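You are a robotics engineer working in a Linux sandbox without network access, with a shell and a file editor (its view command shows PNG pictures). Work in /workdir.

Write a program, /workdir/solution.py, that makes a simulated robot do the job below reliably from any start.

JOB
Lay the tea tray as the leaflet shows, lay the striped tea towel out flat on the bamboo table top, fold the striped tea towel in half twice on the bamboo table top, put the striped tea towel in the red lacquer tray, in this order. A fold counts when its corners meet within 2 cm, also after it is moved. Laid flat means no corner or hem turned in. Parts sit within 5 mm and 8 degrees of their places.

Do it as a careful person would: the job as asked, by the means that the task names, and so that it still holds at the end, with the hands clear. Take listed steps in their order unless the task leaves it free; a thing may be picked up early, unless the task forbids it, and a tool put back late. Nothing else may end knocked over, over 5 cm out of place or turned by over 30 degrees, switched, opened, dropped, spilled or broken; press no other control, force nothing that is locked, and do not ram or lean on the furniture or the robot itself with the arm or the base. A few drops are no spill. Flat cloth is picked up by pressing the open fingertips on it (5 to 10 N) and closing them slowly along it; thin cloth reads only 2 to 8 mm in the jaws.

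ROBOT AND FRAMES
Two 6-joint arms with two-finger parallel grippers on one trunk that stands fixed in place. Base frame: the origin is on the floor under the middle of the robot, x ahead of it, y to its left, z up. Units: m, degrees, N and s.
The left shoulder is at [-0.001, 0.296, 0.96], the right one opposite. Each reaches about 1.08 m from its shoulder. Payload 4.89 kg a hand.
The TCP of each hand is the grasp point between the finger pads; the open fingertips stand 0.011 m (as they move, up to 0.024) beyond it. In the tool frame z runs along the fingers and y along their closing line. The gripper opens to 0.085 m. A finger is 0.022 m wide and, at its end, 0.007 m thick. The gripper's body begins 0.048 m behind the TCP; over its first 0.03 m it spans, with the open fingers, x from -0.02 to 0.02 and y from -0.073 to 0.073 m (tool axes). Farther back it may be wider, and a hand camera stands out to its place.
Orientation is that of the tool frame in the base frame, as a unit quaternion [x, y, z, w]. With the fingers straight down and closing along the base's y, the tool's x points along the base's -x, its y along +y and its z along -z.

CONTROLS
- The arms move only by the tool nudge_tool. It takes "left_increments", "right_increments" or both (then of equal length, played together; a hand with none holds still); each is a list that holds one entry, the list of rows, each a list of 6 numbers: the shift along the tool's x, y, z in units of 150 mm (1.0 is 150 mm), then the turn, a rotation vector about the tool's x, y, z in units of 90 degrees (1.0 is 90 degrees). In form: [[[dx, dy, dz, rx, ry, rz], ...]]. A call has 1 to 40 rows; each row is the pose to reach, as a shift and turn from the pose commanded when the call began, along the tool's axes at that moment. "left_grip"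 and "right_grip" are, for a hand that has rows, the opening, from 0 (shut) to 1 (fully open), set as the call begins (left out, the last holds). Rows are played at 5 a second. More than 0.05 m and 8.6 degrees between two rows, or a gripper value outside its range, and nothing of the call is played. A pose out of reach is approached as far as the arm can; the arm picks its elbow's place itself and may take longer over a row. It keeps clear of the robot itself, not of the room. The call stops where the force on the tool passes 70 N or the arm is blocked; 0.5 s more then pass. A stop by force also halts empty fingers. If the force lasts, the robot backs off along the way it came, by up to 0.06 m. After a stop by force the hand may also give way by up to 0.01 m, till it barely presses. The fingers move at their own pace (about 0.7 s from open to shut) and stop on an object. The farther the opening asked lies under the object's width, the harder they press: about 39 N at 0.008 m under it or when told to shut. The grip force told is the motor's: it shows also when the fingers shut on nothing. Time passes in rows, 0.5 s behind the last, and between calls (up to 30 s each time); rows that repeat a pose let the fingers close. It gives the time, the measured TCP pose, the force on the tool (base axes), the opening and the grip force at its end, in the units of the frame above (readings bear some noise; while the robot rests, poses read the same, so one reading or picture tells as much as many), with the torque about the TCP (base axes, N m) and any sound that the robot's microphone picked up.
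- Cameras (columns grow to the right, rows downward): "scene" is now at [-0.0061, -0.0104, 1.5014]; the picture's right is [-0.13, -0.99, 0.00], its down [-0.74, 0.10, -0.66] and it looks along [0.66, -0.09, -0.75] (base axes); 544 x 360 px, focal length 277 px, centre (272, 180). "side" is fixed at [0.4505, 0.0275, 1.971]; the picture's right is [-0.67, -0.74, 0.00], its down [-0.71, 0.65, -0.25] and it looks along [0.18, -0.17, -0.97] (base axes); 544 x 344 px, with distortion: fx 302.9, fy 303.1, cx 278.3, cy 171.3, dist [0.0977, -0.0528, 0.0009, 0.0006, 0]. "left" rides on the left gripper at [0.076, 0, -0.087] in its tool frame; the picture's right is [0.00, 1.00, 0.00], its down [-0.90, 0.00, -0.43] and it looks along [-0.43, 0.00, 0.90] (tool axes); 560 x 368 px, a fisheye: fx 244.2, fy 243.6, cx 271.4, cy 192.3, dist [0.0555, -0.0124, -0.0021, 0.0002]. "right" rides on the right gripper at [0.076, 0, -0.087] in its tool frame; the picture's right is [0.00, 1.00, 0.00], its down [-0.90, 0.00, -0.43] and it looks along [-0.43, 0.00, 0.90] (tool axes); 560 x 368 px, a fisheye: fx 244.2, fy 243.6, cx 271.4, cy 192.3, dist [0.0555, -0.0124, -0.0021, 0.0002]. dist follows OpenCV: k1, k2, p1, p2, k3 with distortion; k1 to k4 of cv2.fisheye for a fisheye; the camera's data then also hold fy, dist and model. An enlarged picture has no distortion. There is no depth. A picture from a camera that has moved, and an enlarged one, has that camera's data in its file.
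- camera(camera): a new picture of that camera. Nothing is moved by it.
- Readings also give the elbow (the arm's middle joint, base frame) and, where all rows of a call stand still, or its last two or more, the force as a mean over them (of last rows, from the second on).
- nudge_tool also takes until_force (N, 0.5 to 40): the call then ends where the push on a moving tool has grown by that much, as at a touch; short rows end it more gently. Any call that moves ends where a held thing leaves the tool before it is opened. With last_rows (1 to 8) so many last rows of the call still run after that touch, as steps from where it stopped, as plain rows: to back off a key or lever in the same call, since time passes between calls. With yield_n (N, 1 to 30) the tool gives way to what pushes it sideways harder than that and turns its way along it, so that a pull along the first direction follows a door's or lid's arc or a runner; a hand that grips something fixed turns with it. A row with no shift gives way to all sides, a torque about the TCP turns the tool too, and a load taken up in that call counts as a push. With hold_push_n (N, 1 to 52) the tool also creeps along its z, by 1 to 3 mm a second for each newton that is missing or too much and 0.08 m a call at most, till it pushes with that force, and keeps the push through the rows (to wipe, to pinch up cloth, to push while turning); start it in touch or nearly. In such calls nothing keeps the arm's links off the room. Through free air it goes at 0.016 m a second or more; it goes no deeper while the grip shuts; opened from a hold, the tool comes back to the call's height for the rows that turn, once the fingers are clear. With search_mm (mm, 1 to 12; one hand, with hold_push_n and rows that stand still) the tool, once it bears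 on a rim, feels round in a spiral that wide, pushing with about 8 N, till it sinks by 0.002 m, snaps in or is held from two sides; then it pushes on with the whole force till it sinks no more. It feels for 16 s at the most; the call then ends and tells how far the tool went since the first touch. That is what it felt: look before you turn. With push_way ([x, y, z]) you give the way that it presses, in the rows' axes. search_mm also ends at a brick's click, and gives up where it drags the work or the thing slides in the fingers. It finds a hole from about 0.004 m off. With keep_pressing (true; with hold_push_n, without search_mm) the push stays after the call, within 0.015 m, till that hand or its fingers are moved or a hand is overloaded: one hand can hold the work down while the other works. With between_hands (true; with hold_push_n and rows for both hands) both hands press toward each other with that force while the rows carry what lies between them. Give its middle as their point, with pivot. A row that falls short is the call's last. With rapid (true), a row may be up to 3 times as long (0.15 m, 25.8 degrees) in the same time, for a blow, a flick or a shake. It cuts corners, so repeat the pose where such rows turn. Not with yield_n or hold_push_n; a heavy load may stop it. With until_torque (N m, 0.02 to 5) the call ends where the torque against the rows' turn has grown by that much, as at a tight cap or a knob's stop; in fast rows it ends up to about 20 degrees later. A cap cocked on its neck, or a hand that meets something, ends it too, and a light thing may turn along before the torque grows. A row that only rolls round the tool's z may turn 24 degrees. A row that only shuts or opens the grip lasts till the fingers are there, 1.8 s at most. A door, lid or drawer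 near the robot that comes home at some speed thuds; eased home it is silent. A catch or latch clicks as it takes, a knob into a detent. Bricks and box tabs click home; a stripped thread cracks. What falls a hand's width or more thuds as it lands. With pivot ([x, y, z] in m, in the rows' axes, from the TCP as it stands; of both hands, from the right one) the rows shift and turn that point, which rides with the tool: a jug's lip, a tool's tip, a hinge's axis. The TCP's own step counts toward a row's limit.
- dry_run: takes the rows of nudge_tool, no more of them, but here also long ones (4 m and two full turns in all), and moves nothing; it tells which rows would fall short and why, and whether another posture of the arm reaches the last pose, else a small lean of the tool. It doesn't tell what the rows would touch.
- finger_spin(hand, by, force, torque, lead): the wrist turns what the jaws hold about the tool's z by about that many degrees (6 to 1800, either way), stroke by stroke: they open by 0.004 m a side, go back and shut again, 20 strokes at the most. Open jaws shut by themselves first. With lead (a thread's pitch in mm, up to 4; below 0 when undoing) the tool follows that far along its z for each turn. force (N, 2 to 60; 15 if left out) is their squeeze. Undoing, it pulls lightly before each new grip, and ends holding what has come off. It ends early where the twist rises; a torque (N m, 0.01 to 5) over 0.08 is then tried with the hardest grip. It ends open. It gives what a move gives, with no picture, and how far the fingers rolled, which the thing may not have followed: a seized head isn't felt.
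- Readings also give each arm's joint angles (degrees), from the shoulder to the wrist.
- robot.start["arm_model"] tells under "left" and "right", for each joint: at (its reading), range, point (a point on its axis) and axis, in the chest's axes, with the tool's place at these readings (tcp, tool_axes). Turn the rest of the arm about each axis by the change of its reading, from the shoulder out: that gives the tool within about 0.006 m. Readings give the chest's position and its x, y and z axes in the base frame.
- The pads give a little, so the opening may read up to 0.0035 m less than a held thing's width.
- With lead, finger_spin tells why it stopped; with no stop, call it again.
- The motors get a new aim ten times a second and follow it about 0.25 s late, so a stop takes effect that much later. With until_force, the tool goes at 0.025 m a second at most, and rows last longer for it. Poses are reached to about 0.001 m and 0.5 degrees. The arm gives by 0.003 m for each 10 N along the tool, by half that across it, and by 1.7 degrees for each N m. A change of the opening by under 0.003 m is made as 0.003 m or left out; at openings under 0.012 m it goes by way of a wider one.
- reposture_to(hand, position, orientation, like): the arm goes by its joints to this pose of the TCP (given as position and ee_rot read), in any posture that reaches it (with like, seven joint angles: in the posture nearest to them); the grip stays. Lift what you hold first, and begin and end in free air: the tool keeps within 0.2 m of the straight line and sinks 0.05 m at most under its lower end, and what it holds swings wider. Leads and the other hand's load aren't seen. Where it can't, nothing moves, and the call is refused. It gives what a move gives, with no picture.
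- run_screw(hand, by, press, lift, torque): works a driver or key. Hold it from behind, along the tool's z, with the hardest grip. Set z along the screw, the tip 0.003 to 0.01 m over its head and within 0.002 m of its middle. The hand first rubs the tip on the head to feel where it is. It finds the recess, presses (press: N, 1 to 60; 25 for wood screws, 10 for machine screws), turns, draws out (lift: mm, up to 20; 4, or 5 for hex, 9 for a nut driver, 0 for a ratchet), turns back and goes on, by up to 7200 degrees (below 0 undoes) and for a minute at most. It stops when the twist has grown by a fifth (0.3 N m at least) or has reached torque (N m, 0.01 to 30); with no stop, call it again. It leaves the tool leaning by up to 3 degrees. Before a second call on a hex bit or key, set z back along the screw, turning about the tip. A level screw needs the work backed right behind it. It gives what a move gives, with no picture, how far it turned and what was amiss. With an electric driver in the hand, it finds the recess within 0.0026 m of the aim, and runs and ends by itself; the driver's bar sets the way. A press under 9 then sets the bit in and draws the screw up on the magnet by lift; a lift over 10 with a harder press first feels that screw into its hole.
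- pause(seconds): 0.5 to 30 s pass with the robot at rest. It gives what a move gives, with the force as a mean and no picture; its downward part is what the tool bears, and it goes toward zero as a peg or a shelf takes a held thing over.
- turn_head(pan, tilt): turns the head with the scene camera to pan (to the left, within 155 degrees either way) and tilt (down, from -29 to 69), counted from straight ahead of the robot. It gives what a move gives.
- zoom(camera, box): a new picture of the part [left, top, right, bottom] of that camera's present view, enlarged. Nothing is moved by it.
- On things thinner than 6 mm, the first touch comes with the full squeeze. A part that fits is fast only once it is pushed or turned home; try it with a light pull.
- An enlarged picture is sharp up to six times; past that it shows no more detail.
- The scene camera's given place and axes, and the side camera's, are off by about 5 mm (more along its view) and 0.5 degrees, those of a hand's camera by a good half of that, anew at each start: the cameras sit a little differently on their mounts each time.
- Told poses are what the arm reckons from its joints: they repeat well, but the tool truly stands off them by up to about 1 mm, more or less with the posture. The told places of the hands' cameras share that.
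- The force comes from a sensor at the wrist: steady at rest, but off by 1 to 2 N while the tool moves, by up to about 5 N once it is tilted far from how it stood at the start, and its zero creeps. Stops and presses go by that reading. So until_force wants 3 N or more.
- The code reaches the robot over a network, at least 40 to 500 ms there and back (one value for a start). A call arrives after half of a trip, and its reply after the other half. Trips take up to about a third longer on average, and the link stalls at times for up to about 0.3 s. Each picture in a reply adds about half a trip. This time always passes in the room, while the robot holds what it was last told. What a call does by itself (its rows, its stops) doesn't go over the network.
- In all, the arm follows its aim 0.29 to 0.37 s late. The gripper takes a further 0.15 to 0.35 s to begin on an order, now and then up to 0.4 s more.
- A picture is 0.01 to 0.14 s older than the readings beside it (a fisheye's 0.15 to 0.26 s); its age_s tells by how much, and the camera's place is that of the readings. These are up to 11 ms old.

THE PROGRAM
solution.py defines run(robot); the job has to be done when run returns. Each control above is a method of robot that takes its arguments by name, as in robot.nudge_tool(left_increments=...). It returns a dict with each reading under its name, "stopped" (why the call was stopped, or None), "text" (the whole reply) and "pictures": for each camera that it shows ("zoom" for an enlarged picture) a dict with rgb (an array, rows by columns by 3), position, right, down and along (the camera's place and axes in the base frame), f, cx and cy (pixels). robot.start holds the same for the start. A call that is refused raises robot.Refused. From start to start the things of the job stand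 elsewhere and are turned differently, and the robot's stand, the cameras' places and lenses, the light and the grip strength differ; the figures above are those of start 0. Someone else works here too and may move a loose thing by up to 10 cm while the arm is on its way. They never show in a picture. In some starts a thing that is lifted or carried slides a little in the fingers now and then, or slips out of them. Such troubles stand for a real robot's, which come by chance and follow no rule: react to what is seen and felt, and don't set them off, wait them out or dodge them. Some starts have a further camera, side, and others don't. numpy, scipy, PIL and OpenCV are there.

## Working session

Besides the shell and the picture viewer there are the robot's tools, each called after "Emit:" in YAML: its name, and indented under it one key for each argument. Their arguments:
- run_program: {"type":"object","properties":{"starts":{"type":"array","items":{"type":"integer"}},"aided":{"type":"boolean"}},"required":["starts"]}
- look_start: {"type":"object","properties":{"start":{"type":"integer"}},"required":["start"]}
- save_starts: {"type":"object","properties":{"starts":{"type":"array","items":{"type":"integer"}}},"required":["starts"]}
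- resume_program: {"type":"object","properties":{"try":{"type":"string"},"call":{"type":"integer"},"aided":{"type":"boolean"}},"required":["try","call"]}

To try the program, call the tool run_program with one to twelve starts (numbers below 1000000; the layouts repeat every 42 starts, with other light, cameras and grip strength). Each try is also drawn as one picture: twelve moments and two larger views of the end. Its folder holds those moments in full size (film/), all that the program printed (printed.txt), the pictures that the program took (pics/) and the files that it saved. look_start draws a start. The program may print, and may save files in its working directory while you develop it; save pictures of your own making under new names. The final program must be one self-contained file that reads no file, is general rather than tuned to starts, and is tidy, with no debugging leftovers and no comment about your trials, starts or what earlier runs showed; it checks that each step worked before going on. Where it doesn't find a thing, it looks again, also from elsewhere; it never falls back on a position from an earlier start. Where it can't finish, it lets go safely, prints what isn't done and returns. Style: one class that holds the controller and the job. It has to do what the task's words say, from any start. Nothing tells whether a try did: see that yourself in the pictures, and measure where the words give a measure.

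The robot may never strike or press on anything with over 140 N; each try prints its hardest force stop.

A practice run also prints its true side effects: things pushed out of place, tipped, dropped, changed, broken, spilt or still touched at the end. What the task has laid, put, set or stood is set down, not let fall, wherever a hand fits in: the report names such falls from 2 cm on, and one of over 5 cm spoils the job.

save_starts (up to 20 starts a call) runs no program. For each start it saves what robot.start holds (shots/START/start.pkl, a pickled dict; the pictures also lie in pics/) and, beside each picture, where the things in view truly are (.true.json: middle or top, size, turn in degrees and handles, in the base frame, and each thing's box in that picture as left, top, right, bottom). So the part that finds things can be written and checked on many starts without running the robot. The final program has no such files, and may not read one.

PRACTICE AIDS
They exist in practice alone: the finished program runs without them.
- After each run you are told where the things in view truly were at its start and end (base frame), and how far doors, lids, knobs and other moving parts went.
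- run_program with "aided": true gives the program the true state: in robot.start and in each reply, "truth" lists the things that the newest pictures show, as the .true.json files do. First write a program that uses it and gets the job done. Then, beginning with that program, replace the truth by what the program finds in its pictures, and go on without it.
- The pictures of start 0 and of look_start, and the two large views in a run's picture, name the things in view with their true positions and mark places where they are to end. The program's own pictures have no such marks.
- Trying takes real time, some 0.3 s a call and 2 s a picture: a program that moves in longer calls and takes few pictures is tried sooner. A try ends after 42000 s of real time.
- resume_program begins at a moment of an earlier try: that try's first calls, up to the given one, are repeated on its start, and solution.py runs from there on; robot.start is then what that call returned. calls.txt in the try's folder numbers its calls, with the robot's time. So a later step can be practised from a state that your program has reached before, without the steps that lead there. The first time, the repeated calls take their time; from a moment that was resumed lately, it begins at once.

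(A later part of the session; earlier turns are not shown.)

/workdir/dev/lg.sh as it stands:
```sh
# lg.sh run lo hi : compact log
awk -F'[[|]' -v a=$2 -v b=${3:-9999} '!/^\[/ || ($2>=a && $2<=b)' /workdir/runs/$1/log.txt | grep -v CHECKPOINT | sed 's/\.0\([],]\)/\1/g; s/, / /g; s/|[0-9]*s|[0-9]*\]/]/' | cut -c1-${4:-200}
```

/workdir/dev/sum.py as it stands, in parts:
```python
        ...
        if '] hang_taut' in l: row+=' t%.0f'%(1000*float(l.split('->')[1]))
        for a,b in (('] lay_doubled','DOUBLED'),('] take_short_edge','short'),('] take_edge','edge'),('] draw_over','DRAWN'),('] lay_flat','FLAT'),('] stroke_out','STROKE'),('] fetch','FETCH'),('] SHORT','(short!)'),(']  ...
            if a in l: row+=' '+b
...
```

```bash
cd /workdir; grep -H -E "SHORT|STOP" runs/025*/log.txt | sed 's/runs.025_start//; s/.log.txt//; s/time_s.*//; s/, / /g' | cut -c1-170 | head -60; sh dev/lg.sh 025_start6 0 40 260
```

```text
0:[122|306s|933] SHORT left [0.7532 0.0119 1.0825 -90.0 0.0 0.0] [0.7533 0.011 1.0776 -90.4049 -0.4041 0.2444] 
0:[122|306s|933] SHORT right [0.7532 -0.1504 1.0825 90.0 0.0 0.0] [0.7542 -0.1499 1.0779 90.0 -0.2431 -0.081] 
0:[126|320s|1087] SHORT left [0.555 0.0757 0.7797 -90.0 0.0 0.0] [0.5582 0.0752 0.7853 -90.0 0.5673 -0.081] 
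0:[129|327s|1161] SHORT left [0.5568 0.0741 0.8365 -90.0 0.4862 -0.3242] [0.5568 0.0762 0.8292 -90.0 0.081 0.2431] 
0:[137|362s|1331] SHORT left [0.7532 0.0464 1.0825 -90.0 0.0 0.0] [0.7546 0.0467 1.077 -89.8379 -0.4058 0.4046] 
0:[137|362s|1331] SHORT right [0.7532 -0.1849 1.0825 90.0 0.0 0.0] [0.7533 -0.184 1.0777 89.6758 -0.0005 -0.1621] 
0:[152|407s|1609] SHORT left [0.585 -0.0202 1.1347 0.0 0.0 0.0] [0.5856 -0.0231 1.1304 0.1146 -0.115 0.4582] 
0:[152|407s|1609] SHORT right [0.585 -0.2383 1.1347 130.6614 0.0 0.0] [0.5836 -0.2368 1.1305 130.4577 0.1121 -0.3041] 
0:[167|454s|1877] SHORT left [0.735 -0.0076 1.1247 -90.0 0.0 0.0] [0.736 -0.0063 1.1189 -89.6758 -0.7291 -0.0831] 
0:[191|515s|2342] SHORT left [0.5204 0.0286 0.9235 0.0938 20.1621 -0.2487] [0.5201 0.0279 0.9195 0.1163 20.0358 0.0203] 
0:[191|515s|2342] SHORT right [0.8291 0.0279 0.9223 0.0472 4.6679 2.621] [0.8301 0.0273 0.9183 -0.0 4.1268 2.7512] 
0:[199|528s|2450] SHORT left [0.535 0.301 1.0111 0.0 0.0 0.0] [0.5204 -0.1838 0.8627 -0.0 20.2308 34.3807] 
0:[206|547s|2529] STOP stopped in row 4 (left hand): the held thing left the tool; the commanded pose is now the measured one
0:[206|547s|2529] SHORT left [0.6717 -0.0263 0.7796 -88.1991 0.6285 -19.9901] [0.6712 -0.0258 0.7741 -88.1917 0.3909 -19.611] 
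0:[206|547s|2529] SHORT right [0.675 -0.1294 0.7787 91.8009 -0.3143 9.9951] [0.674 -0.1292 0.774 91.8704 -0.5683 9.9688] 
0:[213|566s|2721] SHORT left [0.7923 -0.0384 0.9435 -90.2357 0.2898 -20.3839] [0.7924 -0.0386 0.9364 -90.1646 -0.029 -20.2037] 
0:[213|566s|2721] SHORT right [0.7927 -0.1357 0.9426 89.7443 -0.0672 9.8185] [0.7914 -0.1363 0.938 89.756 -0.0599 9.9782] 
1:[106|210s|678] SHORT left [0.7012 0.0226 1.0825 -90.0 0.0 0.0] [0.7022 0.0223 1.0782 -90.4049 -0.0813 -0.0807] 
1:[121|252s|996] SHORT left [0.7012 0.1047 1.0825 -90.0 0.0 0.0] [0.7021 0.1049 1.0783 -90.1621 -0.4055 -0.2425] 
1:[136|287s|1206] SHORT right [0.7012 -0.2164 1.0825 90.0 0.0 0.0] [0.7031 -0.2169 1.0778 89.6758 -0.4858 0.1635] 
1:[199|437s|2024] SHORT right [0.7794 0.0441 0.9213 -0.0094 0.4609 0.224] [0.7792 0.0455 0.9171 -0.2292 0.3435 -0.1153] 
1:[207|449s|2124] SHORT left [0.483 0.303 1.0111 0.0 0.0 0.0] [0.4693 -0.1435 0.8947 0.1213 19.1027 33.2781] 
1:[210|457s|2143] STOP stopped in row 16 (left hand): the force on the tool passed its limit at 75 N (the readings are from after the stop) (hand on the other arm); the c
1:[210|457s|2143] SHORT left [0.6191 -0.0067 0.7976 -87.7753 0.7764 -19.9849] [0.5726 -0.0501 0.8291 -78.288 6.935 -1.6526] 
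1:[210|457s|2143] SHORT right [0.6232 -0.111 0.7967 92.2247 -0.3882 9.9925] [0.6379 -0.0901 0.9082 72.5447 -4.3313 7.0656] 
1:[211|461s|2151] SHORT left [0.483 0.303 1.0111 0.0 0.0 0.0] [0.4823 0.305 1.0016 0.4584 -1.4816 -1.9537] 
1:[220|487s|2327] SHORT left [0.7012 0.0946 1.0825 -90.0 0.0 0.0] [0.7032 0.0953 1.0775 -90.1621 -0.4862 0.0007] 
1:[220|487s|2327] SHORT right [0.7012 -0.2021 1.0825 90.0 0.0 0.0] [0.7014 -0.2038 1.0781 89.8379 -0.2432 -0.0807] 
1:[237|532s|2632] SHORT left [0.7012 0.0464 1.0825 -90.0 0.0 0.0] [0.7016 0.0458 1.0785 -89.6758 -0.1625 0.1616] 
1:[252|569s|2849] SHORT left [0.533 -0.0308 1.1347 0.0 0.0 0.0] [0.5329 -0.0295 1.1304 -0.2292 -0.115 -0.229] 
1:[267|611s|3022] SHORT left [0.7012 0.112 1.0825 -90.0 0.0 0.0] [0.7012 0.1122 1.0776 -90.1621 -0.3239 0.1625] 
1:[282|650s|3200] SHORT left [0.533 -0.0144 1.1347 -116.6069 0.0 0.0] [0.533 -0.0141 1.1306 -116.6574 -0.0602 0.0975] 
1:[297|688s|3422] SHORT left [0.683 -0.0007 1.1247 -90.0 0.0 0.0] [0.6844 -0.0014 1.1197 -89.8379 -0.5676 0.2423] 
1:[319|739s|3773] SHORT left [0.533 -0.0032 1.1347 -90.0 0.0 0.0] [0.5329 -0.0034 1.1305 -90.1621 -0.1621 0.0002] 
1:[319|739s|3773] SHORT right [0.533 -0.2244 1.1347 90.0 0.0 0.0] [0.5331 -0.2233 1.1307 89.8379 -0.0002 -0.1621] 
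1:[334|778s|4017] SHORT right [0.683 -0.2276 1.1247 90.0 0.0 0.0] [0.6826 -0.2292 1.1207 90.081 -0.324 0.1617] 
1:[371|869s|4573] SHORT left [0.683 0.0081 1.1247 -90.0 0.0 0.0] [0.6844 0.008 1.1197 -90.4049 -0.4041 0.2444] 
1:[393|916s|4867] SHORT left [0.533 0.0106 1.1347 -90.0 0.0 0.0] [0.535 0.0095 1.1314 -89.5951 -0.4865 0.1602] 
13:[21|39s|121] STOP stopped in row 11 (right hand): the held thing left the tool; the commanded pose is now the measured one
13:[21|39s|121] SHORT right [0.6856 -0.5423 0.8096 89.9343 -0.0229 -20.0] [0.6192 -0.5405 0.8298 88.5183 -0.5066 -20.277] 
13:[148|317s|1267] SHORT left [0.6552 0.0254 1.0825 -90.0 0.0 0.0] [0.6559 0.0268 1.0785 -90.1621 -0.0005 -0.3242] 
13:[178|396s|1679] SHORT left [0.637 -0.0786 1.1247 -90.0 0.0 0.0] [0.6377 -0.0796 1.1204 -90.4049 0.0006 0.162] 
13:[211|469s|2132] SHORT right [0.7342 -0.0409 0.9213 -0.3531 0.3437 -0.0052] [0.734 -0.0412 0.9172 0.1146 0.3437 0.1149] 
13:[219|478s|2206] SHORT left [0.437 0.247 1.0111 0.0 0.0 0.0] [0.4217 -0.2535 0.8366 -0.1218 20.2592 33.9953] 
13:[231|507s|2346] SHORT left [0.6552 0.01 1.0825 -90.0 0.0 0.0] [0.656 0.0083 1.0785 -89.8379 -0.1625 0.3239] 
13:[293|643s|2983] SHORT left [0.437 0.247 1.0111 0.0 0.0 0.0] [0.4218 -0.2533 0.8328 0.2443 20.5281 34.8102] 
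13:[305|675s|3109] SHORT left [0.6552 0.0142 1.0825 -90.0 0.0 0.0] [0.6542 0.0132 1.0784 -90.4049 0.3239 -0.0011] 
13:[320|710s|3310] SHORT left [0.6552 0.0144 1.0825 -90.0 0.0 0.0] [0.657 0.0143 1.0778 -89.6758 -0.1625 0.1616] 
13:[350|778s|3728] SHORT right [0.6552 -0.2943 1.0825 90.0 0.0 0.0] [0.6571 -0.2927 1.0787 90.0 -0.1621 -0.3242] 
13:[395|880s|4411] SHORT left [0.6552 0.0142 1.0825 -90.0 0.0 0.0] [0.6557 0.0141 1.0783 -89.8379 0.1621 0.0002] 
13:[410|918s|4673] SHORT left [0.6552 0.0143 1.0825 -90.0 0.0 0.0] [0.6562 0.0136 1.0781 -89.8379 -0.4865 0.1614] 
13:[425|953s|4882] SHORT left [0.6552 0.0144 1.0825 -90.0 0.0 0.0] [0.6553 0.013 1.0784 -90.1621 -0.1616 0.3244] 
17:[106|263s|735] STOP stopped in row 4 (left hand): the held thing left the tool; the commanded pose is now the measured one
17:[106|263s|735] SHORT left [0.7996 -0.0426 1.0841 -90.0 8.479 -5.3016] [0.8191 -0.0504 0.8769 -118.8011 -2.6404 -7.0231] 
17:[106|263s|735] SHORT right [0.8032 -0.1958 1.0825 90.0 0.0 0.0] [0.7616 -0.2074 0.8792 79.9199 1.6697 6.9342] 
17:[122|311s|1119] SHORT left [0.7979 -0.0564 1.0847 -90.0 12.6024 -8.1351] [0.7967 -0.057 1.0806 -90.245 12.4931 -7.6624] 
17:[122|311s|1119] SHORT right [0.8032 -0.1811 1.0825 90.0 0.0 0.0] [0.8048 -0.1812 1.0757 90.0 -0.4052 0.2431] 
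17:[137|356s|1480] SHORT left [0.7996 -0.0453 1.0842 -90.0 8.4649 -5.324] [0.8003 -0.0469 1.079 -90.0813 8.1104 -5.0364] 
17:[137|356s|1480] SHORT right [0.8032 -0.1935 1.0825 90.0 0.0 0.0] [0.8014 -0.1923 1.0789 90.081 0.0 -0.0] 
17:[152|398s|1831] SHORT right [0.8032 -0.1913 1.0825 90.0 0.0 0.0] [0.804 -0.1898 1.0772 89.8379 -0.1625 -0.3239] 
[15] locate [0 'pic' 0] -> [[0.6865 -0.6102 0.74] -118.5 'arr(401 561)']
[20] take_part ['teapot' [0.6865 -0.6102 0.74] [0.6873 -0.6086 0.7739 61.5 -11.929 -21.9704]] -> True
Stopped as the right arm's way leads into the wall. Not done: laying the tea tray; spreading and folding the towel into the red tray; seeing that the tea tray is still laid.
[24] END
```

```bash
cd /workdir; sh dev/lg.sh 025_start13 0 125 200; cat src/20_vision.py | sed -n 1,143p
```

```text
[15] locate [0 'pic' 0] -> [[0.5484 -0.5381 0.74] 85.5 'arr(401 561)']
[20] take_part ['teapot' [0.5484 -0.5381 0.74] [0.5485 -0.5368 0.7736 85.5 -1.5692 -19.9383]] -> True
[21] STOP stopped in row 11 (right hand): the held thing left the tool; the commanded pose is now the measured one
[21] SHORT right [0.6856 -0.5423 0.8096 89.9343 -0.0229 -20] [0.6192 -0.5405 0.8298 88.5183 -0.5066 -20.277] time_s: 39.0 | left_position: [0.5 0.2498 1.0499] | left_ee_rot: [0 1 0 0] | left_force: [0
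[29] inspect_tray [[0.7042 -0.4874 94.9343]] -> None
[31] locate [0 'pic' 1] -> [[0.6039 -0.5553 0.74] 48 'arr(401 561)']
[36] take_part ['teapot' [0.6039 -0.5553 0.74] [0.6064 -0.5533 0.7738 38 -31.5204 -24.6265]] -> True
[40] set_part_down ['teapot' [0.0003 0.0032 0.0338] [0.7083 -0.5417 0.758]] -> True
[47] locate [1 'pic' 0] -> [[0.4502 -0.5799 0.74] None 'arr(401 561)']
[52] take_part ['lid' [0.4502 -0.5799 0.74] [0.4572 -0.5729 0.7821 45 -21.2132 -21.2132]] -> True
[55] set_part_down ['lid' [0.007 0.007 0.0421] [0.7086 -0.5414 0.806]] -> True
[62] locate [2 'pic' 0] -> [[0.5598 -0.3199 0.74] None 'arr(401 561)']
[67] take_part ['cup' [0.5598 -0.3199 0.74] [0.5601 -0.3198 0.7757 30 -4.3301 -2.5]] -> True
[71] set_part_down ['cup' [0.0003 0.0002 0.0357] [0.7252 -0.4339 0.758]] -> True
[78] locate [3 'pic' 0] -> [[0.4466 -0.4837 0.74] None 'arr(401 561)']
[83] take_part ['cup' [0.4466 -0.4837 0.74] [0.4469 -0.4837 0.7757 -15 -4.8296 1.2941]] -> True
[87] set_part_down ['cup' [0.0003 -0.0001 0.0357] [0.6686 -0.4703 0.758]] -> True
[94] locate [4 'pic' 0] -> [[0.4713 -0.3657 0.74] None 'arr(401 561)']
[99] take_part ['cup' [0.4713 -0.3657 0.74] [0.4715 -0.366 0.7757 -45 -3.5355 3.5355]] -> True
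[103] set_part_down ['cup' [0.0002 -0.0002 0.0357] [0.6633 -0.408 0.758]] -> True
[108] lay_tea_tray [] -> None
[111] find_red_tray [] -> [[0.6203 0.1226] -24.2277]
[113] TOWEL check0 [[303 580 1] [292 450 1] [350 348 1] [393 507 42]] 0.22 0.818 [0.0851 0.0851]
[113] SHEET False ([111 216 162 160] 0.021 [3 11 18 11]) area 0.221
[113] take_short_edge ['view'] -> None
[117] pinch {'left': [0.6864 -0.0967 0.7665 -97.8497 -1.3658 -9.9063] 'right': [0.7313 -0.2718 0.7665 89.5557 0.0775 9.9997]}  [0.0068 0.0029]
[117] take_ends ['view' 1] -> True
[119] TOWEL carry [[260 624 318] [176 509 172] [270 403 323] [349 467 171]] 0.18 1.076 [0.0064 0.0029]
[121] TOWEL carry [[257 720 321] [262 528 163] [279 297 328] [286 494 169]] 0.13 1.085 [0.0064 0.0029]
[121] hang_taut [[0.6552 -0.1393 1.0578] 0.4335 {'left': -90 'right': 90}] -> 0.344
[123] TOWEL carry [[61 671 20] [198 482 1] [81 251 27] [214 449 1]] 0.31 0.785 [0.0064 0.0029]
[125] lay_doubled [] -> None
Beginning the towel anew: the fold came out uneven.
Beginning the towel anew: the fold came out uneven.
Spreading the towel anew: the towel has left the fingers.
Traceback (most recent call last):
  File "solution.py" line 1654 in run
    s.work(); s.log('END')
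    ~~~~~~^^
  File "solution.py" line 1532 in work
    step()
    ~~~~^^
  File "solution.py" line 1509 in put_towel_away
    sheet = self.spread_towel()
  File "solution.py" line 1298 in spread_towel
    sheet = lies_as(view TOWEL 0.012)
  File "solution.py" line 1641 in lies_as
    if time.time()-S.t0>LIMIT and size.prod()>.1: raise KeyError('time')
                                                  ^^^^^^^^^^^^^^^^^^^^^^
KeyError: 'time'



def project(pic, points):
    """Pixels at which a picture shows points of the base frame."""
    d = np.asarray(points, float) - pic["position"]
    x, y, z = d @ pic["right"], d @ pic["down"], d @ pic["along"]
    if pic.get("model") == "fisheye":
        r = np.maximum(np.hypot(x, y), 1e-9)
        t = np.minimum(np.arctan2(r, z), 1.5)
        scale = t * (1 + sum(k * t ** (2 * i + 2) for i, k in enumerate(pic["dist"]))) / r
    else:
        scale = 1 / np.maximum(z, 1e-3)
    return np.stack([pic["cx"] + pic["f"] * x * scale,
                     pic["cy"] + pic.get("fy", pic["f"]) * y * scale], -1) - 0.5


def finger_blocks(opening):
    """The fingers and the palm as convex blocks of points, in the tool's axes."""
    sections = finger_sections(opening)
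    blocks = [[(a * (x + 0.001), side * y, z + 0.002) for z, x, y0, y1 in pair
               for a in (-1, 1) for y in (y0 - 0.003, y1 + 0.004)]
              for side in (-1, 1) for pair in zip(sections, sections[1:])]
    blocks.append([(x, y, z) for x in (-0.032, 0.034) for y in (-0.04, 0.04) for z in (-0.056, -0.08)])
    return np.array(blocks)


def unhidden(pic, blocks):
    """Mask of the pixels that show the room and not one of the convex blocks."""
    mask = np.ones(pic["rgb"].shape[:2], np.uint8)
    if pic.get("model") == "fisheye":
        mask = cv2.circle(mask * 0, (int(pic["cx"]), int(pic["cy"])), int(1.08 * pic["f"]), 1, -1)
    for block in blocks:
        pixels = np.clip(project(pic, block), -1e4, 1e4)
        cv2.fillConvexPoly(mask, cv2.convexHull(pixels.astype(np.int32)), 0)
    return mask


def wood_colour(rgb, mask):
    """The bamboo's colour in a picture: the reference for all other colours in it."""
    c = rgb[::3, ::3][mask[::3, ::3] > 0].astype(np.float32) + 1
    r, g, b = c.T
    wood = (r > 70) & (g / r > 0.6) & (g / r < 0.95) & (b / g < 0.8)
    return np.median(c[wood] if wood.sum() > 50 else c, axis=0)


def sample(pic, points):
    """Colours (as multiples of the bamboo's) at a 2-D array of points, and which of them are in view."""
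    uv = np.clip(project(pic, points), -1e4, 1e4).astype(np.float32)
    seen = cv2.remap(pic["mask"], uv, None, cv2.INTER_NEAREST) > 0
    return cv2.remap(pic["tone"], uv, None, cv2.INTER_LINEAR, borderMode=cv2.BORDER_REPLICATE), seen


def grid(centre, half, step, z):
    """A level grid of points; its first index runs along x, its second along y."""
    hx, hy = (np.round(np.broadcast_to(half, 2) / step)).astype(int)
    x, y = np.mgrid[-hx:hx + 1, -hy:hy + 1] * step
    return np.stack([x + centre[0], y + centre[1], np.full(x.shape, z)], -1)


def remounted(pic, mount):
    """The picture with its camera shifted (m) and turned (rad) in the camera's own axes."""
    C = np.stack([pic["right"], pic["down"], pic["along"]], 1)
    right, below, along = (C @ cv2.Rodrigues(mount[3:])[0]).T
    return {**pic, "position": pic["position"] + C @ mount[:3], "right": right, "down": below, "along": along}


def hues(tone):
    """How much greener than red, and how much bluer than green, a colour is than the bamboo."""
    light = np.log(tone + 0.02)
    return light[..., 1] - light[..., 0], light[..., 2] - light[..., 1]


def clay_share(tone):
    green, blue = hues(tone)
    return np.clip((0.5 * blue - green) / 0.22, 0, 1)


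def materials(tone):
    green, blue = hues(tone)
    return {"wood": (np.abs(green) < 0.09) & (blue + green < 0.22) & (blue < 0.16),
            "pale": (green > 0.09) & (green < 0.3) & (blue + green > 0.26),
            "teal": (green > 0.31) & (blue > 0.2),
            "clay": (0.5 * blue - green > 0.12) & (green < -0.04),
            "red": green < -0.2}


def disc(radius):
    n = int(np.ceil(radius))
    return (np.hypot(*np.mgrid[-n:n + 1, -n:n + 1]) <= radius).astype(np.uint8)


def grown(mask, radius):
    change = cv2.dilate if radius > 0 else cv2.erode
    return change(mask.astype(np.uint8), disc(abs(radius))) > 0


def largest(mask, weight=None):
    """The connected part of a mask with the most pixels, or the most weight."""
    labels, count = ndimage.label(mask)
    sums = np.bincount(labels[mask if weight is None else mask & weight], minlength=count + 1)
    return (labels == sums.argmax()) & mask


def round_spots(mask, points, radius, least, allowed=True):
    """Middles of the round patches of that radius in a mask, the clearest first."""
    step = points[1, 0, 0] - points[0, 0, 0]
    kernels = [disc(r / step).astype(np.float32) for r in (0.9 * radius, radius + 0.004, radius + 0.011)]
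    inner, near, far = (cv2.filter2D(mask.astype(np.float32), -1, k) for k in kernels)
    score = (inner / kernels[0].sum() - 0.8 * (far - near) / (kernels[2].sum() - kernels[1].sum())) * allowed
    spots = []
    while score.max() > least:
        spots.append(points.reshape(-1, 3)[score.argmax()])
        score[norm(points - spots[-1]) < 1.7 * radius] = 0
    return spots


def fit_ring(pic, guess, radius, shade, reach=0.012):
    """Finds a level ring across which shade(colour) rises outward: its middle and its radius, or None."""
    step = 0.0005
    points = grid(guess, radius + reach + 0.003, step, guess[2])
    tone, seen = sample(pic, points)
    slopes = np.array(np.gradient(cv2.GaussianBlur(shade(tone), (0, 0), 1.2))) * seen
    slopes /= np.hypot(*slopes) + np.percentile(np.hypot(*slopes), 90) + 1e-6
    n = int(radius / step) + 5
    way = np.mgrid[-n:n + 1, -n:n + 1] * step / radius
    band = np.exp(-((np.hypot(*way) - 1) * radius / 0.0008) ** 2)
    votes = sum(cv2.filter2D(s, -1, w * band) for s, w in zip(slopes, way))
    centre = points.reshape(-1, 3)[np.argmax(np.where(norm(points - guess) < reach, votes, -np.inf))]

    rays, radii = towards(np.arange(0, 360, 3)), radius + np.arange(-0.003, 0.003, 0.0001)
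    tone, seen = sample(pic, centre + radii[:, None] * np.c_[rays, np.zeros(len(rays))][:, None])
    rise = ndimage.gaussian_filter(shade(tone), (0.7, 3), order=(0, 1), mode=("wrap", "nearest"))
    usable = seen.all(1) & (rise.max(1) > 0.25 * np.percentile(rise.max(1), 80))
    if usable.mean() < 0.35:
        return None
    A, found = np.c_[rays, np.ones(len(rays))][usable], radii[rise.argmax(1)][usable]
    fit = vec(0, 0, np.median(found))
    for width in (0.001, 0.0006, 0.0004, 0.0003, 0.0003):
        weight = 1 / (1 + ((found - A @ fit) / width) ** 2)
        fit = np.linalg.lstsq(A * weight[:, None], found * weight, rcond=None)[0]
    if np.sum(np.abs(found - A @ fit) < 0.0005) < max(0.3 * len(rays), 0.55 * seen.all(1).sum()):
        return None
    return centre + vec(fit[:2], 0), fit[2]
```

```bash
cd /workdir; python3 dev/sum.py 025 | sed 's/ (short!)//g; s/ area.*//' | cut -c1-125 | awk '/^==/{n=0} {n++; if(n<=14) print}'
```

```text
== 025_start0 [255|669s|3083
   117  open 0.23  False ([108, 212, 145, 188], 0.0149, [7, 8, 15, 10])
   132  short p4.7/2.5 t365 DOUBLED open 0.4  False ([291, 36, 238, 448], 0.0193, [6, 14, 2, 23])
   147  short p1.4/2.5 t239 DOUBLED open 0.83  False ([291, 304, 291, 307], 0.0215, [2, 1, 1, 29])
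   162  p1.4/6.1 short t229 DRAWN open 0.96  False ([335, 286, 362, 297], 0.0099, [3, 1, 9, 11])
   184  p4.0/2.5 edge t261 FLAT open 0.99  True ([349, 292, 360, 298], 0.0041, [2, 0, 4, 5])
   201  p3.6/2.5 open 0.51 FOLD1 2 5  True ([356, 148, 357, 147], 0.0106, [11, 1, 2, 6])
   223  (stop!) p8.6/4.7 open 0.26 FOLD2 22[18 13 10]  True ([184, 160, 178, 146], 0.0083, [3, 2, 10, 3])
   234  open 0.27 FOLD2 22[13 18 10]  True ([160, 185, 144, 180], 0.0076, [3, 11, 2, 2])
   248  p1.4 open 0.27 FOLD2 25[13 22 18]  True ([154, 190, 140, 175], 0.0078, [11, 9, 5, 2])
   END  [255|669s|3083] END
== 025_start1 [403|937s|4968
   101  open 0.24  False ([94, 234, 181, 156], 0.0259, [3, 1, 15, 1])
   116  short p6.5/3.6 t334 DOUBLED open 0.46  False ([264, 63, 282, 458], 0.0202, [24, 1, 1, 57])
   131  short p3.6/3.6 t359 DOUBLED open 0.39  False ([274, 63, 249, 446], 0.0213, [54, 5, 8, 6])
   146  short p3.6/3.6 t386 DOUBLED open 0.43  False ([311, 7, 285, 480], 0.0216, [22, 7, 1, 23])
   161  p2.4/1.9 short t242 DRAWN open 0.95  False ([357, 279, 336, 294], 0.0125, [3, 3, 3, 10])
   183  p3.6/2.4 edge t259 FLAT open 1.0  True ([355, 292, 354, 296], 0.0087, [3, 2, 1, 13])
   192  STROKE open 1.0  True ([355, 292, 354, 296], 0.004, [3, 2, 1, 6])
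   209  p2.9/2.4 open 0.52 FOLD1 9 19  True ([357, 148, 363, 149], 0.011, [9, 3, 3, 15])
   215  (stop!) (gap!) p39.6/39.6 ! a hand was stopped on its way (stopped in ro open 0.52  False ([357, 147, 364, 149], 0.01
   232  short p3.6/1.2 ! the towel has left the fingers. open 0.25  False ([147, 210, 122, 221], 0.0261, [22, 11, 5, 3])
   247  p4.8/3.6 t214 DOUBLED open 0.46  False None
   262  p4.1/1.9 short t231 DRAWN open 0.78  False ([300, 255, 357, 244], 0.012, [2, 1, 10, 3])
   277  p3.6/3.6 t396 DOUBLED open 0.5  False ([185, 162, 262, 426], 0.0254, [1, 2, 2, 1])
== 025_start3 [383|942s|4846
   103  open 0.26  False ([110, 220, 206, 154], 0.0182, [1, 8, 17, 6])
   118  short p2.4/2.4 t417 DOUBLED open 0.52  False ([249, 125, 246, 438], 0.0152, [3, 2, 7, 3])
   133  short p3.2/2.7 t328 DOUBLED open 0.66  False ([274, 371, 141, 363], 0.0192, [1, 5, 25, 1])
   148  p2.4/1.6 short t232 DRAWN open 0.87  False ([348, 252, 359, 265], 0.0224, [4, 3, 20, 6])
   170  p2.7/2.4 edge t252 FLAT open 1.0  True ([354, 292, 357, 297], 0.0039, [1, 2, 3, 2])
   187  p2.0/2.4 open 0.51 FOLD1 3 28  True ([358, 147, 359, 149], 0.004, [3, 1, 3, 5])
   209  (gap!) p4.0/3.2 open 0.27 FOLD2 37[27 26  5]  False ([177, 167, 193, 146], 0.0145, [12, 2, 20, 2])
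   213  ! the fold came out uneven. open 0.27  False ([177, 166, 194, 147], 0.0144, [13, 2, 19, 2])
   228  short p3.6/2.4 t173 DOUBLED open 0.38  False ([303, 141, 161, 288], 0.0313, [38, 1, 5, 8])
   243  short p2.4/6.4 t320 DOUBLED open 0.57  False ([192, 177, 303, 390], 0.0147, [6, 6, 10, 13])
   258  p6.0/3.2 short t215 DRAWN open 0.95  False ([361, 270, 337, 296], 0.0087, [7, 4, 5, 4])
   280  p2.4/2.7 edge t262 FLAT open 1.0  True ([357, 291, 355, 298], 0.0034, [5, 2, 1, 3])
   297  p4.4/2.0 open 0.52 FOLD1 9 12  True ([356, 147, 361, 151], 0.0044, [2, 1, 2, 6])
== 025_start4 [373|898s|4929
   97  open 0.21  False ([111, 192, 145, 168], 0.0209, [3, 3, 3, 6])
   112  short p2.8/5.9 t388 DOUBLED open 0.47  False ([269, 134, 220, 464], 0.0162, [0, 12, 1, 12])
   127  p2.4/2.4 short t213 DRAWN open 0.86  False ([314, 240, 370, 297], 0.038, [5, 0, 15, 13])
   149  p3.8/2.4 edge t261 FLAT open 0.99  True ([354, 291, 358, 297], 0.0038, [1, 2, 5, 3])
   166  p5.9/2.4 open 0.51 FOLD1 5 31  True ([355, 147, 360, 148], 0.0038, [1, 0, 6, 5])
   172  (stop!) (gap!) p39.9/40.3 ! a hand was stopped on its way (stopped in ro open 0.51  False ([355, 146, 359, 147], 0.00
   187  short p3.8/3.8 t331 DOUBLED open 0.66  False ([140, 339, 267, 369], 0.0153, [4, 1, 6, 1])
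   208  p4.6/2.8 short t217 ! the towel has left the fingers. open 0.21  False ([216, 166, 123, 118], 0.019, [28, 5, 4, 3])
   223  p5.6/3.5 t184 DOUBLED open 0.2  False ([125, 125, 173, 216], 0.0141, [4, 1, 6, 17])
   238  short p3.5/3.2 t180 DOUBLED open 0.38  False ([202, 173, 244, 189], 0.0371, [8, 2, 8, 3])
   253  short p3.8/2.8 t390 DOUBLED open 0.33  False ([138, 266, 195, 248], 0.0394, [4, 0, 2, 2])
   268  short p6.3/3.2 t407 DOUBLED open 0.34  False ([194, 282, 194, 225], 0.0334, [8, 7, 2, 1])
   283  p3.8/3.2 short t179 DRAWN open 0.72  False ([363, 206, 320, 243], 0.0259, [10, 17, 11, 4])
== 025_start5 [225|500s|2187
   116  open 0.24  False ([68, 167, 231, 208], 0.0209, [1, 1, 10, 36])
   131  short p4.0/2.8 t326 DOUBLED open 0.56  False ([316, 353, 204, 230], 0.0188, [27, 18, 11, 4])
   146  p2.8/2.8 short t214 DRAWN open 0.84  False ([301, 246, 361, 298], 0.0381, [5, 1, 40, 17])
   168  p3.6/2.4 edge t259 FLAT open 0.99  True ([355, 290, 355, 296], 0.0039, [2, 1, 2, 4])
   185  p4.0/3.6 open 0.5 FOLD1 115 155  False None
   190  ! the fold came out uneven. open 0.5  False ([356, 141, 355, 149], 0.0091, [4, 5, 3, 3])
   205  short p4.0/2.4 t341 DOUBLED open 0.56  False ([283, 346, 114, 333], 0.036, [4, 10, 58, 4])
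   221  p7.2/3.6 short (stop!) ! the towel has left the fingers. open 0.23  False ([273, 130, 143, 150], 0.0274, [20, 34, 3, 
   END  p41.6/42.4 ! spreading and folding the towel into the red [225|500s|2187] END
== 025_start6 [24|53s|137
   END  ! laying the tea tray; spreading and folding t [24|53s|137] END
== 025_start7 [416|970s|4883
   116  open 0.27  False ([83, 253, 194, 189], 0.0229, [12, 9, 32, 3])
   131  short p2.4/2.4 t233 DOUBLED open 0.7  False ([290, 317, 198, 301], 0.0319, [1, 24, 35, 11])
   146  short p3.2/3.6 t418 DOUBLED open 0.5  False ([261, 82, 273, 455], 0.0148, [3, 1, 4, 5])
   161  short p2.8/3.2 t426 DOUBLED open 0.5  False ([238, 104, 259, 444], 0.024, [1, 3, 1, 2])
   176  short p4.1/3.2 t428 DOUBLED open 0.49  False ([235, 99, 266, 443], 0.0223, [2, 2, 1, 2])
   191  short p3.6/3.2 t427 DOUBLED open 0.48  False ([253, 95, 252, 448], 0.0121, [1, 1, 1, 10])
   206  short p3.6/2.8 t416 DOUBLED open 0.45  False ([261, 66, 254, 420], 0.0289, [4, 1, 18, 2])
   221  short p3.2/4.1 t416 DOUBLED open 0.45  False ([265, 76, 234, 424], 0.0266, [3, 6, 0, 1])
   236  short p3.2/3.2 t410 DOUBLED open 0.46  False None
   251  short p3.2/3.2 t425 DOUBLED open 0.46  False ([258, 61, 261, 419], 0.0255, [5, 1, 22, 4])
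   266  short p4.1/3.6 t411 DOUBLED open 0.46  False None
   281  short p3.2/3.2 t415 DOUBLED open 0.46  False ([76, 256, 295, 442], 0.0314, [9, 0, 41, 11])
   296  short p3.2/3.2 t410 DOUBLED open 0.45  False ([212, 102, 288, 440], 0.0247, [1, 1, 29, 10])
== 025_start8 [243|530s|2376
   113  open 0.22  False ([185, 184, 175, 102], 0.0165, [4, 9, 12, 2])
   128  short p2.7/3.6 t375 DOUBLED open 0.52  False ([289, 169, 192, 439], 0.0077, [3, 9, 2, 7])
   143  p2.4/2.4 short t233 DRAWN open 0.89  False ([301, 260, 371, 300], 0.0347, [4, 1, 8, 11])
   165  p2.7/2.4 edge t263 FLAT open 1.0  True ([355, 293, 359, 295], 0.0026, [1, 3, 2, 3])
   182  p2.4/2.4 open 0.51 FOLD1 5 8  True ([358, 148, 359, 149], 0.0022, [1, 1, 3, 3])
   204  (gap!) p5.2/4.0 open 0.27 FOLD2 33[20 26 16]  True ([180, 153, 188, 148], 0.0073, [2, 0, 10, 1])
   215  open 0.27 FOLD2 34[27 19 17]  True ([155, 189, 148, 181], 0.0087, [2, 13, 2, 3])
   234  pR1.6 open 0.26 FOLD2 45[37 36 12]  False ([161, 171, 148, 207], 0.0222, [3, 30, 7, 25])
   END  ! the towel came to lie untidily in the tray. ! spreading and folding the towel into the red [243|530s|2376] END
== 025_start9 [394|936s|5014
   101  open 0.23  False ([110, 228, 171, 157], 0.0204, [4, 4, 12, 1])
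   116  short p4.3/3.2 t366 DOUBLED open 0.41  False ([278, 123, 209, 471], 0.0108, [8, 2, 1, 39])
   131  p7.6/4.0 short t222 DRAWN open 0.49  False ([250, 106, 275, 498], 0.0188, [58, 2, 1, 17])
   146  p3.6/2.9 t407 DOUBLED open 0.48  False ([274, 69, 264, 455], 0.017, [3, 4, 2, 12])
   161  short p3.6/3.6 t418 DOUBLED open 0.43  False ([276, 62, 242, 437], 0.0247, [21, 2, 6, 6])
   176  p2.4/3.2 short t214 DRAWN open 0.81  False ([367, 226, 289, 298], 0.0463, [11, 21, 7, 3])
   198  p2.9/2.9 edge t263 FLAT open 0.99  True ([358, 292, 352, 294], 0.003, [3, 2, 1, 2])
   215  p3.2/2.9 open 0.51 FOLD1 14 22  False ([357, 149, 370, 147], 0.0138, [4, 2, 2, 17])
   220  ! the fold came out uneven. open 0.51  False ([358, 148, 366, 147], 0.0121, [2, 1, 1, 14])
   237  short p5.6/1.2 ! the towel has left the fingers. open 0.23  False ([166, 162, 179, 146], 0.0176, [20, 30, 2, 11])
   252  p6.0/6.7 t220 DOUBLED open 0.31  False ([213, 278, 194, 152], 0.0242, [41, 2, 11, 1])
   267  p2.4/4.0 short t206 DRAWN open 0.83  False ([357, 248, 328, 264], 0.0152, [5, 8, 1, 4])
   289  p4.0/2.4 edge t231 FLAT open 0.93  False ([355, 297, 352, 265], 0.0067, [6, 8, 2, 4])
== 025_start13 [439|982s|5036
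   113  (stop!) open 0.22  False ([111, 216, 162, 160], 0.021, [3, 11, 18, 11])
   128  short p6.8/2.9 t344 DOUBLED open 0.34  False ([297, 3, 247, 455], 0.0309, [35, 9, 8, 11])
   143  p4.0/3.3 short t212 DRAWN open 0.66  False ([363, 248, 260, 218], 0.0339, [23, 4, 6, 2])
   158  p2.4/2.9 t427 DOUBLED open 0.5  False ([250, 124, 242, 454], 0.0284, [16, 5, 5, 8])
   173  p3.3/10.3 short t240 DRAWN open 0.9  False ([363, 253, 325, 295], 0.0377, [8, 4, 1, 8])
   195  p2.9/2.9 edge t261 FLAT open 0.99  True ([357, 295, 358, 295], 0.0068, [2, 2, 2, 9])
   204  STROKE open 0.99  True ([357, 295, 357, 296], 0.0029, [2, 2, 1, 3])
   221  p3.3/2.9 open 0.51 FOLD1 14 30  False ([356, 149, 370, 148], 0.0147, [8, 1, 3, 17])
   226  ! the fold came out uneven. open 0.51  False ([356, 149, 370, 148], 0.0137, [8, 1, 4, 17])
   241  short p2.9/2.4 t333 DOUBLED open 0.62  False ([240, 429, 288, 250], 0.0492, [10, 104, 10, 2])
   256  p3.3/4.0 short t216 DRAWN open 0.94  False ([362, 271, 336, 299], 0.0219, [7, 3, 4, 8])
   278  p2.4/3.5 edge t262 FLAT open 1.0  True ([359, 296, 354, 298], 0.0048, [5, 0, 2, 4])
   295  p5.9/2.9 open 0.51 FOLD1 13 28  False ([355, 150, 370, 146], 0.0152, [7, 1, 3, 20])
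== 025_start17 [363|979s|5063
   101  open 0.23  False ([98, 241, 172, 166], 0.0153, [4, 13, 25, 12])
   117  short p5.2/3.6 (stop!) ! the towel has left the fingers. open 0.22  False ([194, 179, 181, 75], 0.0169, [3, 18, 24, 1
   132  p6.8/7.2 t152 DOUBLED open 0.2  False ([136, 243, 162, 152], 0.0375, [3, 46, 6, 17])
   147  short p8.0/5.6 t177 DOUBLED open 0.21  False ([72, 178, 143, 238], 0.0357, [6, 4, 18, 12])
   162  short p11.2/6.8 t158 DOUBLED open 0.43  False ([283, 110, 302, 223], 0.0173, [14, 6, 17, 4])
   177  p3.2/3.2 short t219 DRAWN open 0.97  False ([353, 285, 352, 294], 0.0068, [3, 3, 3, 7])
   199  p2.8/2.8 edge t261 FLAT open 0.99  True ([353, 291, 354, 297], 0.0036, [4, 3, 2, 3])
   216  p5.6/4.8 open 0.6 FOLD1 170 178  False None
   221  ! the fold came out uneven. open 0.6  False ([353, 171, 357, 182], 0.0046, [4, 4, 1, 3])
   237  short p5.6/3.6 (stop!) ! the towel has left the fingers. open 0.25  False ([202, 165, 212, 94], 0.0135, [1, 8, 10, 18
   252  p4.4/3.2 t204 DOUBLED open 0.4  False ([320, 258, 141, 270], 0.0196, [2, 50, 1, 21])
   267  p3.6/3.2 short t229 DRAWN open 0.86  False ([341, 249, 354, 267], 0.0118, [2, 5, 2, 7])
   289  p2.8/3.2 edge t230 FLAT open 0.9  False ([353, 264, 353, 266], 0.0201, [1, 1, 1, 2])
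== 025_start21 [371|891s|4845
   101  open 0.23  False ([112, 239, 146, 157], 0.02, [1, 3, 17, 3])
   116  short p2.5/2.8 t193 DOUBLED open 0.62  False ([239, 274, 269, 248], 0.0328, [4, 9, 5, 7])
   131  p3.1/1.9 short t213 DRAWN open 0.96  False ([355, 289, 356, 284], 0.0098, [6, 3, 7, 11])
   153  p2.8/2.5 edge t257 FLAT open 1.0  True ([357, 291, 357, 298], 0.0057, [4, 3, 8, 4])
   162  STROKE open 1.0  True ([355, 295, 361, 297], 0.0095, [2, 2, 13, 3])
   177  p2.8/2.5 edge t262 DRAWN open 0.94  False ([326, 295, 326, 296], 0.0045, [4, 1, 1, 5])
   199  p3.7/2.5 edge t260 FLAT open 1.0  True ([358, 298, 356, 295], 0.0038, [4, 3, 3, 3])
   216  p1.9/2.5 open 0.52 FOLD1 5 6  False ([359, 149, 357, 147], 0.0275, [26, 3, 3, 6])
   221  ! the fold came out uneven. open 0.52  False ([359, 148, 359, 149], 0.0043, [0, 2, 3, 5])
   236  short p2.5/2.5 t348 DOUBLED open 0.37  False ([133, 283, 122, 385], 0.026, [15, 1, 2, 0])
   251  short p4.3/4.3 t333 DOUBLED open 0.32  False ([112, 291, 103, 373], 0.0236, [1, 1, 1, 5])
   266  short p4.0/4.0 t336 DOUBLED open 0.33  False ([121, 291, 97, 363], 0.0223, [1, 0, 2, 5])
   281  short p4.3/4.0 t317 DOUBLED open 0.31  False ([109, 295, 99, 361], 0.0181, [5, 2, 4, 3])
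```

```bash
cd /workdir; cat dev/sv.py dev/cor.py
```

```text
# rectified surveys: sv.py runpat minopen maxopen cols [max]
exec(open('/workdir/dev/util.py').read())
a=sys.argv; ims=[];lab=[]
for f in sorted(glob.glob(f'/workdir/runs/{a[1]}/look*.pkl')):
    p=pickle.load(open(f,'rb'))
    if p['tag']!='survey': continue
    T=p['truth']['striped tea towel'][0]
    if not float(a[2])<=T['lies_open']<=float(a[3]): continue
    p=lookpic(f); F=p['truth']['bamboo table top'][0]['top'][0]-.345
    v=towel_view(p,T['centre'],(.21,.18),F); ims.append(drawview(p,v,(),T['own_corners'])); lab.append(f.split('start')[1][:-4].replace('look','')+' %.2f'%T['lies_open'])
montage(ims[:int(a[5]) if len(a)>5 else 99],'view/m.jpg',int(a[4]),1.1,lab)
# corner crops of open surveys: cor.py 'RUN*' maxper
exec(open('/workdir/dev/util.py').read())
ims=[];names=[];cnt={}
for p in looks(sys.argv[1],'survey'):
    t=p['truth']['striped tea towel'][0]; d=p['file'].split('start')[-1].split('/')[0]
    if t['lies_open']<.67 or cnt.get(d,0)>=int(sys.argv[2]): continue
    cnt[d]=cnt.get(d,0)+1
    for k,c in enumerate(t['own_corners']):
        tone,seen=sample(p,grid(c,.04,.0005,TABLE+.002)); im=flip(disp(tone,seen)); cv2.circle(im,(80,80),2,(255,0,0),-1)
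        ims.append(im); names.append('%s/%s c%d z%d'%(d,p['file'][-7:-4],k,1000*(c[2]-TABLE)))
montage(ims,'view/m.jpg',12,1,names)
```

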